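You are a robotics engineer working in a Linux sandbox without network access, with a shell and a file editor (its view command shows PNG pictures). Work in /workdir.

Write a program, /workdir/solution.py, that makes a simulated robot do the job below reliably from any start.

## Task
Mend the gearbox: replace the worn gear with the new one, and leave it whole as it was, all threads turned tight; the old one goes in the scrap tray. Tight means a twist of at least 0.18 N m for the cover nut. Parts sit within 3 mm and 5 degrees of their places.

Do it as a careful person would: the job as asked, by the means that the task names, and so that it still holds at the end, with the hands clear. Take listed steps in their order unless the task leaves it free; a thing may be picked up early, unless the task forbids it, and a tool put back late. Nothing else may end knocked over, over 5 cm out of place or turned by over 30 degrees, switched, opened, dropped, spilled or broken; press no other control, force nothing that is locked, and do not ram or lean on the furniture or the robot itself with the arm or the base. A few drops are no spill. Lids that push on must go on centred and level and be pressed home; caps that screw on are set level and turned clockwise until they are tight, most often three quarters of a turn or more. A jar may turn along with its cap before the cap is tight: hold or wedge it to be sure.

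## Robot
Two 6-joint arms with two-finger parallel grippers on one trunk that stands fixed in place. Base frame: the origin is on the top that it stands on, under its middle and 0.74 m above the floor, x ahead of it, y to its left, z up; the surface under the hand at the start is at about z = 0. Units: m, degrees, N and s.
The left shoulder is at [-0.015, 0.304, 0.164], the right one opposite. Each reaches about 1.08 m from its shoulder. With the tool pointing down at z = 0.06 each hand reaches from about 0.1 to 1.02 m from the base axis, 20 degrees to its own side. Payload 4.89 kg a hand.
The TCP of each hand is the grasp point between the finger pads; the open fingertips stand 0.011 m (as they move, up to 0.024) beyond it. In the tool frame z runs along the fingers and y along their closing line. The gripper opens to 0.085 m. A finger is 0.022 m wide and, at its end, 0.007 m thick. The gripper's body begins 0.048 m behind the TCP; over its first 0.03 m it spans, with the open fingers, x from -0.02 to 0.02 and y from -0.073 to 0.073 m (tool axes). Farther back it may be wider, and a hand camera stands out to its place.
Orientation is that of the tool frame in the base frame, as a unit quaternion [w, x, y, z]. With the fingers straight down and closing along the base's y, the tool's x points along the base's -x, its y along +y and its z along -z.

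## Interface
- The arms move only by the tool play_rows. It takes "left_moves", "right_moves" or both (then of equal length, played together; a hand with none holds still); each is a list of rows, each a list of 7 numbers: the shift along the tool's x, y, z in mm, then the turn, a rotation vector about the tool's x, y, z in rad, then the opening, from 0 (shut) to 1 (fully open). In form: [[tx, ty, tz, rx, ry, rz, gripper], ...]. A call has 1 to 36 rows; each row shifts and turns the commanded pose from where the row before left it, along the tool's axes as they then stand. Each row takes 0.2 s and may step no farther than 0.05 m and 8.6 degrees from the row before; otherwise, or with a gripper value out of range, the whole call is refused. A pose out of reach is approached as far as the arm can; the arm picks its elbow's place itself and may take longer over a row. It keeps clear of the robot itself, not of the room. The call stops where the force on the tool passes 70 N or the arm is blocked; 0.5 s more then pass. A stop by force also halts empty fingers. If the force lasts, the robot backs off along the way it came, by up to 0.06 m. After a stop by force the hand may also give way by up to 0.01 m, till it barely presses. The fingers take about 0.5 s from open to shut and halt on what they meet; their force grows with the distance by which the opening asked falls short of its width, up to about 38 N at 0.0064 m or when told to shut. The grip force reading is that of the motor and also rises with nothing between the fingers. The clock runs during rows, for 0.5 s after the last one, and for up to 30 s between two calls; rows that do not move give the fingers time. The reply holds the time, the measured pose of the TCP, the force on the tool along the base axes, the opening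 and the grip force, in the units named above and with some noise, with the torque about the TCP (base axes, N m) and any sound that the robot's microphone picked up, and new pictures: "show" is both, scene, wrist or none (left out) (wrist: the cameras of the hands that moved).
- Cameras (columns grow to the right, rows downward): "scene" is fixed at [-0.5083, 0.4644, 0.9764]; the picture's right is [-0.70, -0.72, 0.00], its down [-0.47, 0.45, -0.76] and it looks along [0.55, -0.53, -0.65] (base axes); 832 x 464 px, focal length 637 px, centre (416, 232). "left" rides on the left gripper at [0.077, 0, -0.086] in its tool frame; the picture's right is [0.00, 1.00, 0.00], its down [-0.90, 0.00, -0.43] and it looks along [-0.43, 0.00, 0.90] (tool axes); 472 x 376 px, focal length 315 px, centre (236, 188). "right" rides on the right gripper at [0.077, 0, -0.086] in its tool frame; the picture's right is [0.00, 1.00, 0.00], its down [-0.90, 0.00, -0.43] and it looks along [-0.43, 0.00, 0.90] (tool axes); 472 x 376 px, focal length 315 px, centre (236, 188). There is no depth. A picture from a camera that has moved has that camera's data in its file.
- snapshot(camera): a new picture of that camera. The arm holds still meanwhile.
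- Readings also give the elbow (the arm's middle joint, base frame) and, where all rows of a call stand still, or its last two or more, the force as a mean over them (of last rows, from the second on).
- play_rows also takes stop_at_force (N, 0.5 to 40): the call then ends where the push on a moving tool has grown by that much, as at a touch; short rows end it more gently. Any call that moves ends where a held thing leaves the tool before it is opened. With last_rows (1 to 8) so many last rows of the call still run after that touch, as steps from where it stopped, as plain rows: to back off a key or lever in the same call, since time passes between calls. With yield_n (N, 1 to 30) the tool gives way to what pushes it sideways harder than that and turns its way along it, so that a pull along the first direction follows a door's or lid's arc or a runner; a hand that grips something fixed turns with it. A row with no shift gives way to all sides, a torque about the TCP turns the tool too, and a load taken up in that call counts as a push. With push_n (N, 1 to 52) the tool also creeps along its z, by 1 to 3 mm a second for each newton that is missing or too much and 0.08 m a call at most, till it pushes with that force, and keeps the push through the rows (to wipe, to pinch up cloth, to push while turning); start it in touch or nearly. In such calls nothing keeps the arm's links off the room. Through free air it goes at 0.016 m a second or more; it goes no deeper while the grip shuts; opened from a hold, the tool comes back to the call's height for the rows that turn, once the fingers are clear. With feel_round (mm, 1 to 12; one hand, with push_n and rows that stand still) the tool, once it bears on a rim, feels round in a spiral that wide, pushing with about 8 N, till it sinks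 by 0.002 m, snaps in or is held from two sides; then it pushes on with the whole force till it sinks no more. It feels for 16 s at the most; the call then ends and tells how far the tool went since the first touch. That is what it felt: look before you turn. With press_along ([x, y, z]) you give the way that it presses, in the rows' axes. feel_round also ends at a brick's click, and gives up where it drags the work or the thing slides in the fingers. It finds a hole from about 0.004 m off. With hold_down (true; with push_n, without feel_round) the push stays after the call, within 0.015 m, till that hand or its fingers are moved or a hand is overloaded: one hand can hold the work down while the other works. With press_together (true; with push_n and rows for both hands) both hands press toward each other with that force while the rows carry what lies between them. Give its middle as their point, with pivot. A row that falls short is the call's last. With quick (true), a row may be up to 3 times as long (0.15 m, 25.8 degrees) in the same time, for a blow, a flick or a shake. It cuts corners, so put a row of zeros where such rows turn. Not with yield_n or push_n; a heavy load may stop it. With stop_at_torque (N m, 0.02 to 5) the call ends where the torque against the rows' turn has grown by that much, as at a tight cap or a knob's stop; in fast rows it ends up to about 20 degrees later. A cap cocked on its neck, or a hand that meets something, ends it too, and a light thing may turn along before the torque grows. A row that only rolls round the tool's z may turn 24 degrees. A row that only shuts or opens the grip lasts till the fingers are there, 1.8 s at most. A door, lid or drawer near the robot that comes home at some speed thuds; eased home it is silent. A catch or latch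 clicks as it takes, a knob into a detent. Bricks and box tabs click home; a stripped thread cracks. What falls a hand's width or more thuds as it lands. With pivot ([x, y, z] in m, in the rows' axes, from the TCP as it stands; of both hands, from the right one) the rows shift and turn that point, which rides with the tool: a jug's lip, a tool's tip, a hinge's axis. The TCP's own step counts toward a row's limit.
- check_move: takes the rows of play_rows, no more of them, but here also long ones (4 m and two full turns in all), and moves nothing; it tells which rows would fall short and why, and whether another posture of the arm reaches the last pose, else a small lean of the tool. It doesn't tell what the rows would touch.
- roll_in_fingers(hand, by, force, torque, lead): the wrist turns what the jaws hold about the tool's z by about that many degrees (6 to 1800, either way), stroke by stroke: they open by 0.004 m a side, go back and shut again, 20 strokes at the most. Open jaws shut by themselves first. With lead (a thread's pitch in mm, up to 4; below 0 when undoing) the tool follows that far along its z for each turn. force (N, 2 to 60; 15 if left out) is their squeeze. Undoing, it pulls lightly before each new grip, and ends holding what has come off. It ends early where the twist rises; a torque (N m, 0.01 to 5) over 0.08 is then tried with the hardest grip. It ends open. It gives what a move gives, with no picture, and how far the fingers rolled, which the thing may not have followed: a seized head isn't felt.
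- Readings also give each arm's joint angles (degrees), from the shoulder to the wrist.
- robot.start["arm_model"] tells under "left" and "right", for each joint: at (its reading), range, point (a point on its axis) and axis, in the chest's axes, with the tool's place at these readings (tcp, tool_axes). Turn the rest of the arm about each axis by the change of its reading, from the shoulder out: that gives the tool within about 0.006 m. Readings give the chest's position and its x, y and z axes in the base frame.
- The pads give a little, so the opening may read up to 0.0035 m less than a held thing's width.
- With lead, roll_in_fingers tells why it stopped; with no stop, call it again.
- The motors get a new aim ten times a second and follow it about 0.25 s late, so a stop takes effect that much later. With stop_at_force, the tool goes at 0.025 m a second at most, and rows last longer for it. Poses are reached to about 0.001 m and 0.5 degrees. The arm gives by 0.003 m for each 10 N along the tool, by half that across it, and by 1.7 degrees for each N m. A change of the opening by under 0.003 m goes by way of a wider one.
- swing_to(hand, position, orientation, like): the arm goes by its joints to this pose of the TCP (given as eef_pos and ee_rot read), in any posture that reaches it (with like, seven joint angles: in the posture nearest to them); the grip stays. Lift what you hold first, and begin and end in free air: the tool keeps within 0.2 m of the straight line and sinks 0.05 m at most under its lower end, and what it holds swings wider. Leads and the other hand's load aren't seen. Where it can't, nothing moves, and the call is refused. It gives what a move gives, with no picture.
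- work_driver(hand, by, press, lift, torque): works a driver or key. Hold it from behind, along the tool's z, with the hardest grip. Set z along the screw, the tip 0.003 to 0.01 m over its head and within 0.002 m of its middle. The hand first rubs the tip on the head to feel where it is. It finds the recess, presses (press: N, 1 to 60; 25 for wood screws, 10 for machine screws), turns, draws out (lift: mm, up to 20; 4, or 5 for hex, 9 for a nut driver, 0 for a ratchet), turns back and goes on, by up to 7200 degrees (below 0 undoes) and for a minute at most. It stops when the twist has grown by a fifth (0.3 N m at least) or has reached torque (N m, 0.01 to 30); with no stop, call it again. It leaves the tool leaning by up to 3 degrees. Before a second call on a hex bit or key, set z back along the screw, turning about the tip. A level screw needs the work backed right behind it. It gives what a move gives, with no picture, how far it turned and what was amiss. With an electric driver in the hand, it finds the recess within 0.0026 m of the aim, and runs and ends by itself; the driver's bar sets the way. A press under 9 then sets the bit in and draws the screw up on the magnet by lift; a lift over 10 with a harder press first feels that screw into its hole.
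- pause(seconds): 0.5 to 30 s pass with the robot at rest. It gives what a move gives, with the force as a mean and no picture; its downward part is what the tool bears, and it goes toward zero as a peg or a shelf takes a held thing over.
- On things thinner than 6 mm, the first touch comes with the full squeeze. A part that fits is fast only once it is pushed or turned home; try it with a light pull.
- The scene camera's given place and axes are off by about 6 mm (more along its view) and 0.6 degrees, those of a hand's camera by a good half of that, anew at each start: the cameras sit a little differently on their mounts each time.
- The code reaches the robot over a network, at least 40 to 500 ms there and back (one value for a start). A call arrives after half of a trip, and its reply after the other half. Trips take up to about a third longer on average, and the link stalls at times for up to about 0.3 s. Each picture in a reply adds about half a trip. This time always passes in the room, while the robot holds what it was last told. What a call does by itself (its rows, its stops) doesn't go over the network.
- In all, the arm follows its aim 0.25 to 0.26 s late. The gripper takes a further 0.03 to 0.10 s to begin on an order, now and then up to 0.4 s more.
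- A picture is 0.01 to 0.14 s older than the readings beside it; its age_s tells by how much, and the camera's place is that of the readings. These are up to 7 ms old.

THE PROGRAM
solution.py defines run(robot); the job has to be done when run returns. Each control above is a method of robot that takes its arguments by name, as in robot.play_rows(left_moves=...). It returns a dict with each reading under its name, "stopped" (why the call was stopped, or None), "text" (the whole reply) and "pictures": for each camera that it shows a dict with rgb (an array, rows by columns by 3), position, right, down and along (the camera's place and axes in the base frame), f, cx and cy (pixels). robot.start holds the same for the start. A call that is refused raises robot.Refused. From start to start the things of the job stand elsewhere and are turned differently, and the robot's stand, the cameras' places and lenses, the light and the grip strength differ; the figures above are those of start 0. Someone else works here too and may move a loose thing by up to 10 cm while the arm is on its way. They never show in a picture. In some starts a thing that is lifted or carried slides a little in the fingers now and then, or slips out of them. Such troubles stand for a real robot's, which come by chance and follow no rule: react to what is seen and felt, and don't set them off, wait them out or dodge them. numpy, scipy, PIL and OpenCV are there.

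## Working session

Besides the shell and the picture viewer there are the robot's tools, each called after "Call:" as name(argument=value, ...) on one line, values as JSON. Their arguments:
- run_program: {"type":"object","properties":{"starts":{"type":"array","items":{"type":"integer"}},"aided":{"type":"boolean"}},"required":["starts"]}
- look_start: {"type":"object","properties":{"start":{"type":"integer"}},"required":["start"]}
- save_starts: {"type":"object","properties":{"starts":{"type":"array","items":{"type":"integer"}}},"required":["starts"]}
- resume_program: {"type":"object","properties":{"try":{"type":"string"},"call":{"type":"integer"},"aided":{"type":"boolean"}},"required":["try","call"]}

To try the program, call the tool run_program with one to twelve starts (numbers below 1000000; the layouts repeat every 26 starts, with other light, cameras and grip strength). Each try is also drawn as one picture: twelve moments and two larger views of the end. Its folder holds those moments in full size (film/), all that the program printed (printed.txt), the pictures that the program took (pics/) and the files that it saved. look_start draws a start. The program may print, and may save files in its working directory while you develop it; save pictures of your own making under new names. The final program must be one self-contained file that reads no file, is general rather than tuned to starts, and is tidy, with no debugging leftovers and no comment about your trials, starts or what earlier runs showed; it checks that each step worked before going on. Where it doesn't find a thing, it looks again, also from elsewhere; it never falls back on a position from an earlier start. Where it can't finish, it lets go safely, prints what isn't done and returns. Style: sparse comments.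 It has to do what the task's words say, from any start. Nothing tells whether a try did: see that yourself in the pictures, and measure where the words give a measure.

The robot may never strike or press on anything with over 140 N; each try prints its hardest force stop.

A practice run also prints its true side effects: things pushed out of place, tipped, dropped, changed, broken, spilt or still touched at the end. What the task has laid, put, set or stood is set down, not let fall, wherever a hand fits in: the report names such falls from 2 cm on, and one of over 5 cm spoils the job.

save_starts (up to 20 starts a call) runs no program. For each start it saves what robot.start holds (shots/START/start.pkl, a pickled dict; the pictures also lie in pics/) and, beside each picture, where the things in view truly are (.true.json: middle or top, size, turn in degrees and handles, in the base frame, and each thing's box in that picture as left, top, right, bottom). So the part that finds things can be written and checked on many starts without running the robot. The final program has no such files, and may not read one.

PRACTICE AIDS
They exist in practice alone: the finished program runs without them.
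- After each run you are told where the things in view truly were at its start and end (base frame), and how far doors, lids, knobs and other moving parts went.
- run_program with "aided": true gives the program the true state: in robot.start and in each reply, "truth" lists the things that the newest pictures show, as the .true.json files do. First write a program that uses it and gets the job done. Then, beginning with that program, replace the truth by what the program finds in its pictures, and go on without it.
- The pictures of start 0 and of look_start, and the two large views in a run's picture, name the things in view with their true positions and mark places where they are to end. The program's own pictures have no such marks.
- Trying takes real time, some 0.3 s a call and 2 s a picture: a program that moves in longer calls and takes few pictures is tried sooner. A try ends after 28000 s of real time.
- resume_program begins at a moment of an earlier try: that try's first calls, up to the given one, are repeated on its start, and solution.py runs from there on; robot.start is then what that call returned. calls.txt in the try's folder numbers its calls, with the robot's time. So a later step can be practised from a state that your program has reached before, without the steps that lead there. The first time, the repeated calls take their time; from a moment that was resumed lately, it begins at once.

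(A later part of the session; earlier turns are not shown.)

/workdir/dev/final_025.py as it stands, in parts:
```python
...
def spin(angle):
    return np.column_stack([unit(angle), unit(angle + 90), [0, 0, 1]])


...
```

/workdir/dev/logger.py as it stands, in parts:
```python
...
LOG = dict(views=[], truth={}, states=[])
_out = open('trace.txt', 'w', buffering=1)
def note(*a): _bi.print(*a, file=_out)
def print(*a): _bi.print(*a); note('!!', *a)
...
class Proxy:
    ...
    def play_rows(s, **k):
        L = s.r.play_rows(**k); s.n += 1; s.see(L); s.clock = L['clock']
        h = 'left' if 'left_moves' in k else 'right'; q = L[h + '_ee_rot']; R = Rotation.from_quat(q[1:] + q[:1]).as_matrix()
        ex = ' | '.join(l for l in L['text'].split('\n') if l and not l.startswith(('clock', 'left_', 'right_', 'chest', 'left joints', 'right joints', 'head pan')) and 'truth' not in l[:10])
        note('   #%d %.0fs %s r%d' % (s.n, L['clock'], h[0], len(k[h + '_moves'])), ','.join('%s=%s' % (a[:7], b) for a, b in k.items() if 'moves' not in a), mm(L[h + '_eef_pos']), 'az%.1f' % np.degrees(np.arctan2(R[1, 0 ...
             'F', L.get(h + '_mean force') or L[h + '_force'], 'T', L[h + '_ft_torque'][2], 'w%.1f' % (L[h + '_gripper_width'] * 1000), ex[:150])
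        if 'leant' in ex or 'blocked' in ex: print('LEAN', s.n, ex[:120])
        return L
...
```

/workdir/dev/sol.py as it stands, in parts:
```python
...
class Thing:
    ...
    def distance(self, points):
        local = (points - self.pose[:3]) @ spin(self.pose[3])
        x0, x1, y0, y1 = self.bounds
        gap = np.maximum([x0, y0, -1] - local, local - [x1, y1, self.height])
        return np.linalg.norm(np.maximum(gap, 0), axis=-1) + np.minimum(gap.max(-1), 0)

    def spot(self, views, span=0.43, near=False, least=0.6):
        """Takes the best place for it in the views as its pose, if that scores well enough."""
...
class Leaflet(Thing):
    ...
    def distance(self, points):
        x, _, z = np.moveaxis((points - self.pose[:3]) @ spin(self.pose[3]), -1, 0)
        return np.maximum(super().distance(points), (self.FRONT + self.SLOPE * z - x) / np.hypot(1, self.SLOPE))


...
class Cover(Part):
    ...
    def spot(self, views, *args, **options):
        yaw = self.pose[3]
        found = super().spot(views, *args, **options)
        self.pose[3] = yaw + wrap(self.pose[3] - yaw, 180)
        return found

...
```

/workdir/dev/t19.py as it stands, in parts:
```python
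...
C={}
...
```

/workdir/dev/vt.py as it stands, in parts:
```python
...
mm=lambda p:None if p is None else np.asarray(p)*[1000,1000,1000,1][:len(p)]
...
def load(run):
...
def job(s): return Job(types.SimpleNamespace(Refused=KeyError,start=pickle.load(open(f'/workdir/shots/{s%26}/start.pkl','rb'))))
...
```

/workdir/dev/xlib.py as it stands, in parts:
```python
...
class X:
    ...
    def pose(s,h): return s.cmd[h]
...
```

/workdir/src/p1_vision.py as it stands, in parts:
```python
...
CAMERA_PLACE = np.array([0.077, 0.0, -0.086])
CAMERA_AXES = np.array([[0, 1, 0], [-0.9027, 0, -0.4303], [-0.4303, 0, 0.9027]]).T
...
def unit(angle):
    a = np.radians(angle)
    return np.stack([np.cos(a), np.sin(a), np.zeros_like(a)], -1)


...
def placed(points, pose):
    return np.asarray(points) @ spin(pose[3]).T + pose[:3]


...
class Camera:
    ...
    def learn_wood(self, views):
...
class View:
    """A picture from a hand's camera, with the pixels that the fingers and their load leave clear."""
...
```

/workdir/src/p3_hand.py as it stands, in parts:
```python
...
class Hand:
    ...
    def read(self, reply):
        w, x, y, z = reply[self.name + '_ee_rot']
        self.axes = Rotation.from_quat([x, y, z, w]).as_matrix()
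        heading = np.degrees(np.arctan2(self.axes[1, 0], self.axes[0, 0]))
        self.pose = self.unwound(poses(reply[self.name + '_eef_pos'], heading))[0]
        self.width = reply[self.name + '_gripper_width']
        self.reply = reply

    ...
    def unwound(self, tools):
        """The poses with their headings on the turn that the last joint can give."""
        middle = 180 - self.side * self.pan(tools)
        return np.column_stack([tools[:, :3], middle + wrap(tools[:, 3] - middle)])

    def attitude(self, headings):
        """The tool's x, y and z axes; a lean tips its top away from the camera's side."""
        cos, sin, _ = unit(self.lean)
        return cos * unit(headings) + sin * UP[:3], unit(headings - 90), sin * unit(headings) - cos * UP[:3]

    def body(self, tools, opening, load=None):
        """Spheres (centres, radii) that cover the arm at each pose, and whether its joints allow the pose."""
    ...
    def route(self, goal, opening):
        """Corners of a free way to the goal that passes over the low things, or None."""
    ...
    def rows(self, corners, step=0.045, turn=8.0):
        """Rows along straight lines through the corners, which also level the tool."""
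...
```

View /workdir/dev/a.png

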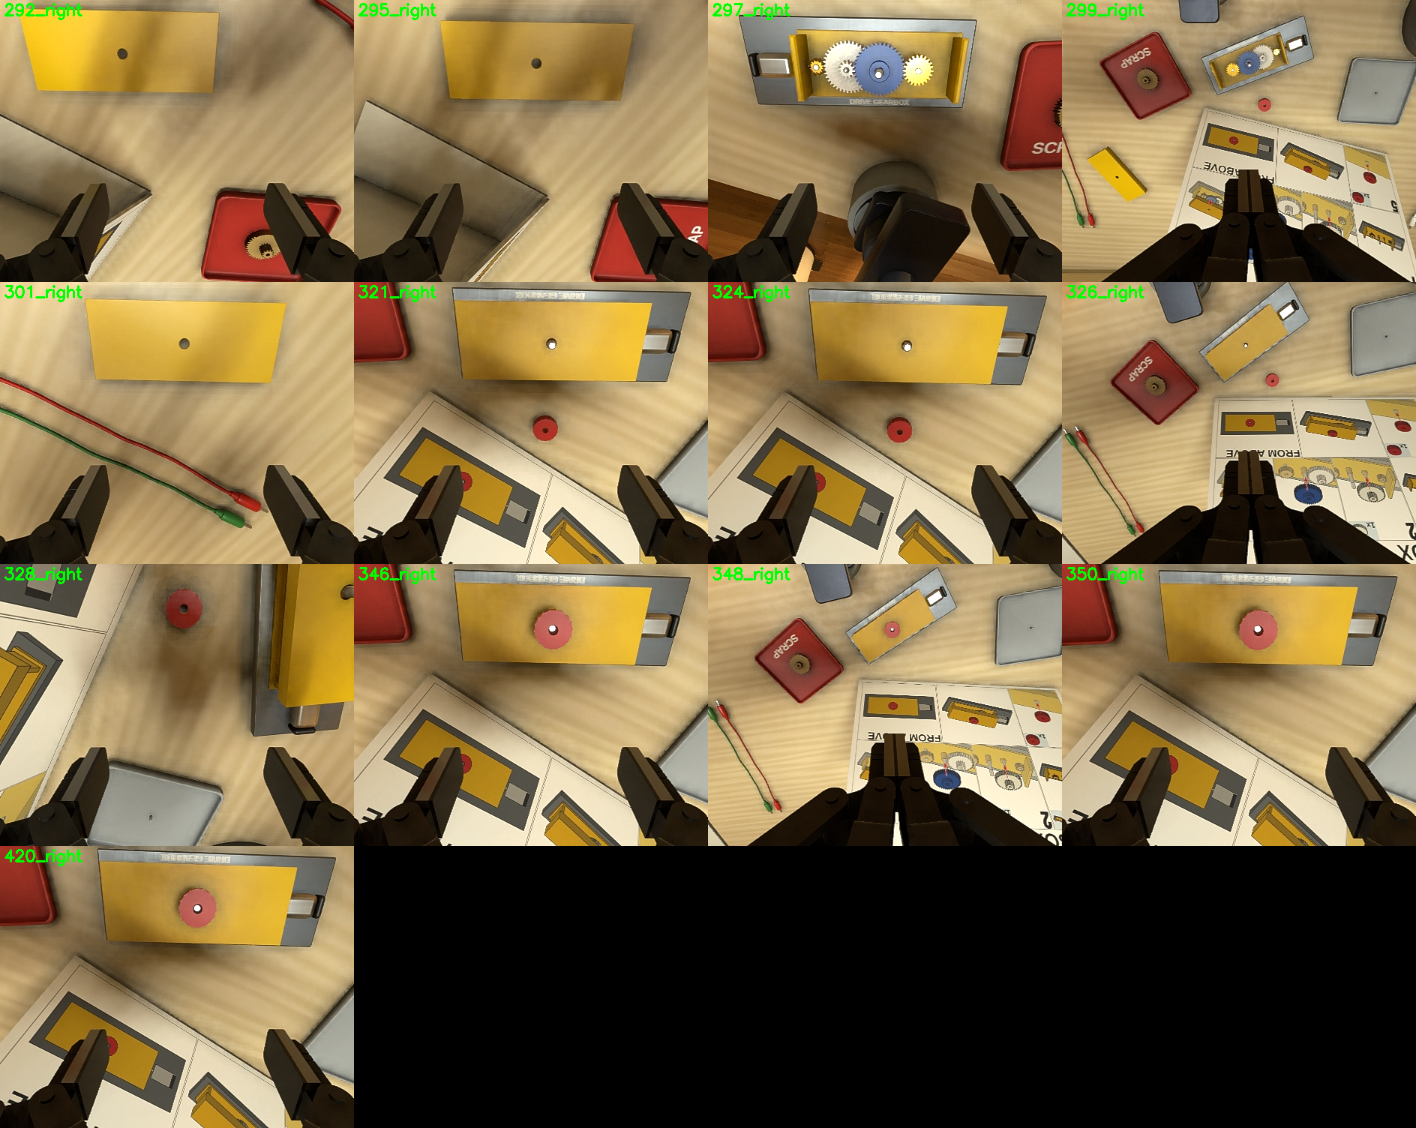

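```bash
cd /workdir && cat > dev/t35.py <<'E'
exec(open('/workdir/dev/vt.py').read())
import json
def bp(f,px,z=0):
    P=json.load(open(f'/workdir/runs/025_start204/pics/{f}.json')); d=np.array(P['along'])+np.array(P['right'])*(px[0]-P['cx'])/P['f']+np.array(P['down'])*(px[1]-P['cy'])/P['f']; o=np.array(P['position'])
    A=np.column_stack([P['right'],P['down'],P['along']]); R=A@CAMERA_AXES.T
    return o+d*(z-o[2])/d[2], np.r_[o-R@CAMERA_PLACE, np.degrees(np.arctan2(R[1,0],R[0,0]))]
print(mm(bp('292_right',(150/.75,191/.75))[0]), mm(bp('295_right',((548-354)/.75,197/.75))[0]))
j=job(204)
for c in ([.417,.088,0,-92],[.374,.162,0,-105]):
    c=np.array(c,float); c[3]+=90; c[:3]-=.2965*unit(c[3]); j.leaflet.pose=c
    print('front corner',mm(placed([[.2,-.215,0]],c)[0]))
    h=[h for h in j.hands if h.name=='right'][0]
    for f in ('280_right','290_right','292_right','295_right','297_right'):
        t=h.unwound(bp(f,(0,0))[1][None]); C,r,_=h.body(t,.085); print('  ',f,mm(t[0]),'gap %.0f mm'%(1000*(j.leaflet.distance(C[0])-r).min()))
E
python3 dev/t35.py
```

```text
[ 308.4 -120.1    0. ] [ 307.3 -119.2    0. ]
front corner [ 313.1 -123.5    0. ]
   280_right [ 328.9 -281.1  102.4  119.5] gap 103 mm
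   290_right [ 330.1 -280.9  108.4  120.3] gap 107 mm
   292_right [ 321.5 -195.9  107.9  300.5] gap 24 mm
   295_right [ 363.  -179.1  109.8  300.4] gap 4 mm
   297_right [ 92.4  43.  137.9 382.1] gap 235 mm
front corner [225.1 -20.7   0. ]
   280_right [ 328.9 -281.1  102.4  119.5] gap 150 mm
   290_right [ 330.1 -280.9  108.4  120.3] gap 150 mm
   292_right [ 321.5 -195.9  107.9  300.5] gap 86 mm
   295_right [ 363.  -179.1  109.8  300.4] gap 59 mm
   297_right [ 92.4  43.  137.9 382.1] gap 162 mm
```

```bash
cd /workdir && sed -n '240,262p' runs/025_start204/calls.txt | tr '\n' ';'; echo; ls runs/025_start204/pics | grep png | grep -v ^000 | awk '{n++; print $1, substr($1,1,3)-n+1}' | tail -16 | tr '\n' ';'; cat > dev/t36.py <<'E'
exec(open('/workdir/dev/vt.py').read())
import json
def vw(f,cam,w):
    P=json.load(open(f'/workdir/runs/025_start204/pics/{f}.json')); P['rgb']=cv2.imread(f'/workdir/runs/025_start204/pics/{f}.png')[:,:,::-1]
    A=np.column_stack([P['right'],P['down'],P['along']]); R=A@CAMERA_AXES.T
    return View(cam,P,np.r_[P['position']-R@CAMERA_PLACE, np.degrees(np.arctan2(R[1,0],R[0,0]))],w)
j=job(204); h=[h for h in j.hands if h.name=='right'][0]
h.camera.learn_wood([vw(f,h.camera,0) for f in ('035_right','038_right','040_right','043_right')])
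c=np.array([.417,.088,0,-92],float); c[3]+=90; c[:3]-=.2965*unit(c[3]); true=c.copy(); j.leaflet.pose=c
j.leaflet.spot([vw('278_right',h.camera,0)],.2,near=True); est=j.leaflet.pose.copy(); print('true',mm(true),'est',mm(est))
h.pose=np.array([.363,-.1791,.1098,300.4]); h.axes=np.column_stack(h.attitude(300.4)); h.width=h.opening=.085
cs=h.route(np.array([.0924,.043,.14,382.1]),.085); print([mm(c) for c in cs], len(h.rows(cs)))
cs=np.vstack([h.pose,cs]); path=np.vstack([np.linspace(a,b,30) for a,b in zip(cs,cs[1:])]); j.leaflet.pose=true
C,r,_=h.body(path,.085); print('true gap along the way',(1000*(j.leaflet.distance(C)-r).min(1))[::5].round())
E
python3 dev/t36.py
```

```text
240 487.2 s check_move;241 490.7 s play_rows;242 491.4 s check_move;243 494.9 s play_rows;244 498.7 s play_rows;245 499.9 s play_rows;246 501.6 s play_rows;247 503.1 s play_rows;248 507.0 s play_rows;249 507.4 s check_move;250 511.1 s play_rows;251 511.9 s check_move;252 517.6 s play_rows;253 518.4 s check_move;254 519.9 s play_rows;255 520.6 s check_move;256 523.9 s play_rows;257 524.6 s check_move;258 530.9 s play_rows;259 532.2 s check_move;260 536.3 s play_rows;261 536.9 s check_move;262 540.5 s play_rows;
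278_right.png 241;280_right.png 242;290_right.png 251;292_right.png 252;295_right.png 254;297_right.png 255;299_right.png 256;301_right.png 257;321_right.png 276;324_right.png 278;326_right.png 279;328_right.png 280;346_right.png 297;348_right.png 298;350_right.png 299;420_right.png 368;true [120.7  98.3   0.   -2. ] est [128.7 108.3   0.   -2. ]
[array([ 363. , -179.1,  109.8,  300.4]), array([ 92.4,  43. , 140. , 382.1]), array([ 92.4,  43. , 140. , 382.1])] 11
true gap along the way [  4.   4.   4.   4.   4.   4.   4.  25.  74. 124. 167. 209. 236. 236. 236. 236. 236. 236.]
```

```bash
cd /workdir && cat > solution.py <<'E'
import numpy as np
from scipy.spatial.transform import Rotation
def unit(a): a=np.radians(a); return np.array([np.cos(a),np.sin(a),0])
def leaf(L): return [(t['centre'],t.get('yaw')) for t in L.get('truth') or [] if 'leaflet' in t['name']]
def run(robot):
    L=robot.start; print(L.get('right_eef_pos'), leaf(robot.snapshot(camera='scene')))
    a=np.array([.363,-.1791,.1098,300.4]); b=np.array([.0924,.043,.14,382.1])
    for p,q in zip(np.linspace(a,b,17),np.linspace(a,b,17)[1:]):
        A=np.column_stack([unit(p[3]),unit(p[3]-90),[0,0,-1]])
        L=robot.play_rows(right_moves=[[*map(float,1000*A.T@(q-p)[:3]),0,0,-float(np.radians(q[3]-p[3])),1.0]],show='scene')
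        print(L['right_eef_pos'],L['right_force'],leaf(L))
E
```

```text
(no output)
```

Call:
resume_program(try="025_start204", call=254, aided=true)

```text
start 204: the program ran to its end; ended at 540 s after 17 calls; force stops 0; side effects: none; picture: runs/026_start204/film.png
truly, at the start (base frame, m): gearbox housing middle [0.131, 0.09, 0.029], turned -68.0 degrees; new gear middle [0.259, 0.223, 0.009], turned 68.0 degrees; gearbox cover middle [0.138, 0.073, 0.04], turned -68.0 degrees; cover nut middle [0.138, 0.073, 0.054], turned -68.0 degrees; scrap tray top [0.17, -0.123, 0.004], turned -65.0 degrees; gearbox leaflet middle [0.417, 0.088, 0.133], turned -92.0 degrees; white jack plug middle [0.538, 0.511, 0.006], turned -90.0 degrees; yellow jack plug middle [0.538, 0.541, 0.006], turned -90.0 degrees; blue jack plug middle [0.538, 0.571, 0.006], turned -90.0 degrees; white patch lead middle [0.385, 0.51, 0.003]; yellow patch lead middle [0.385, 0.54, 0.003]; blue patch lead middle [0.385, 0.57, 0.003]; red jack plug middle [0.538, -0.331, 0.006], turned -90.0 degrees; green jack plug middle [0.538, -0.359, 0.006], turned -90.0 degrees; red patch lead middle [0.385, -0.33, 0.003]
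truly, at the end (base frame, m): gearbox housing middle [0.131, 0.089, 0.029], turned -69.0 degrees; new gear middle [0.128, 0.096, 0.028], turned -2.0 degrees; idler gear middle [0.25, -0.021, 0.007], turned -62.0 degrees; gearbox cover middle [0.301, -0.23, 0.008], turned -151.0 degrees; worn gear middle [0.17, -0.122, 0.013], turned -90.0 degrees; scrap tray middle [0.17, -0.124, 0.006], turned -65.0 degrees; gearbox leaflet middle [0.401, 0.117, 0.133], turned -96.0 degrees; spares tray middle [0.197, 0.328, 0.006], turned -93.0 degrees; red jack plug middle [0.232, -0.331, 0.006], turned -90.0 degrees
[0.3619, -0.1771, 0.1276] [([0.417, 0.088, 0.133], -92.0)]
[0.3445, -0.1624, 0.13] [0.0, 0.7, 0.0] [([0.41, 0.1, 0.133], -94.0)]
[0.3276, -0.1489, 0.1307] [-0.6, -0.3, -0.9] [([0.401, 0.117, 0.133], -96.0)]
[0.3109, -0.1354, 0.133] [0.3, -0.3, -0.1] [([0.401, 0.117, 0.133], -96.0)]
[0.2936, -0.1213, 0.1344] [0.5, -0.5, -0.3] [([0.401, 0.117, 0.133], -96.0)]
[0.2767, -0.1081, 0.1356] [1.3, -0.2, 0.3] [([0.401, 0.117, 0.133], -96.0)]
[0.2593, -0.0948, 0.1386] [0.2, 0.7, -0.1] [([0.401, 0.117, 0.133], -96.0)]
[0.2427, -0.0809, 0.141] [0.8, -0.2, 0.2] [([0.401, 0.117, 0.133], -96.0)]
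[0.2247, -0.0674, 0.1423] [-1.3, -0.5, -0.8] [([0.401, 0.117, 0.133], -96.0)]
[0.2078, -0.0535, 0.1437] [-0.1, 0.4, 0.2] [([0.401, 0.117, 0.133], -96.0)]
[0.1909, -0.0393, 0.1454] [0.5, 0.4, -0.6] [([0.401, 0.117, 0.133], -96.0)]
[0.1741, -0.0264, 0.1472] [-0.4, -0.6, 0.2] [([0.401, 0.117, 0.133], -96.0)]
[0.157, -0.0126, 0.1493] [0.4, 0.5, -0.1] [([0.401, 0.117, 0.133], -96.0)]
[0.1393, 0.0022, 0.1516] [0.2, -0.9, 0.2] [([0.401, 0.117, 0.133], -96.0)]
[0.1236, 0.0163, 0.1532] [-1.0, -0.1, -0.5] [([0.401, 0.117, 0.133], -96.0)]
[0.1068, 0.03, 0.155] [-0.2, -1.3, 0.0] [([0.401, 0.117, 0.133], -96.0)]
[0.0902, 0.0431, 0.1587] [0.6, -0.1, 0.5] [([0.401, 0.117, 0.133], -96.0)]
```

```bash
cd /workdir && cp dev/final_025.py solution.py && cat > dev/t37.py <<'E'
exec(open('/workdir/dev/vt.py').read())
import glob,os,re
errs=[]
for f in sorted(glob.glob('/workdir/runs/0[12]*/log.pkl')):
    run=f.split('/')[-2]
    if int(run[:3])<13: continue
    d=pickle.load(open(f,'rb')); last=None; out=[]
    for e in d['views']:
        T=next((t for t in e['truth'] or [] if 'leaflet' in t['name']),None)
        if T is None: continue
        c=np.r_[T['centre'][:2],T['yaw']]
        if last is not None and np.hypot(*(c-last[0])[:2])>.0025: out.append(f"calls {last[1]}..{e['n']}: {(1000*(c-last[0])[:2]).round()} {c[2]-last[0][2]}")
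        last=c,e['n']
    tr=open(f.replace('log.pkl','trace.txt')).read()
    E=[(float(a),float(b),float(c),float(yaw)) for yaw,a,b,c in re.findall(r'spot leaflet True \[.*?([-\d.]+) *\] err \[ *([-\d.]+) +([-\d.]+) *\] ([-\d.]+)',tr)]
    if int(run[:3])>=19: errs+=[(run,*e) for e in E]
    if out: print(run,out)
A=np.array([e[1:] for e in errs]); loc=np.array([np.r_[spin(a[3]).T[:2,:2]@a[:2],a[2]] for a in A])
# error at the two front corners
for s in (-1,1):
    ex=loc[:,0]-np.radians(loc[:,2])*215*s; ey=loc[:,1]+np.radians(loc[:,2])*200
    print('corner',s,'x',np.percentile(ex,[0,1,10,50,90,99,100]),'y',np.percentile(ey,[0,1,10,50,90,99,100]))
print(len(A))
E
python3 dev/t37.py
```

```text
017_start54 ['calls 110..127: [  3. -63.] 5.0', 'calls 222..228: [7. 2.] -4.0', 'calls 228..236: [10.  5.] -3.0']
corner -1 x [-28.  -19.1  -3.8   4.    9.1  12.3  13.2] y [-17.8 -10.   -5.8   2.4   9.7  19.3  45.1]
corner 1 x [-34.3 -13.8  -3.8   4.1  10.9  19.4  24.5] y [-17.8 -10.   -5.8   2.4   9.7  19.3  45.1]
344
```

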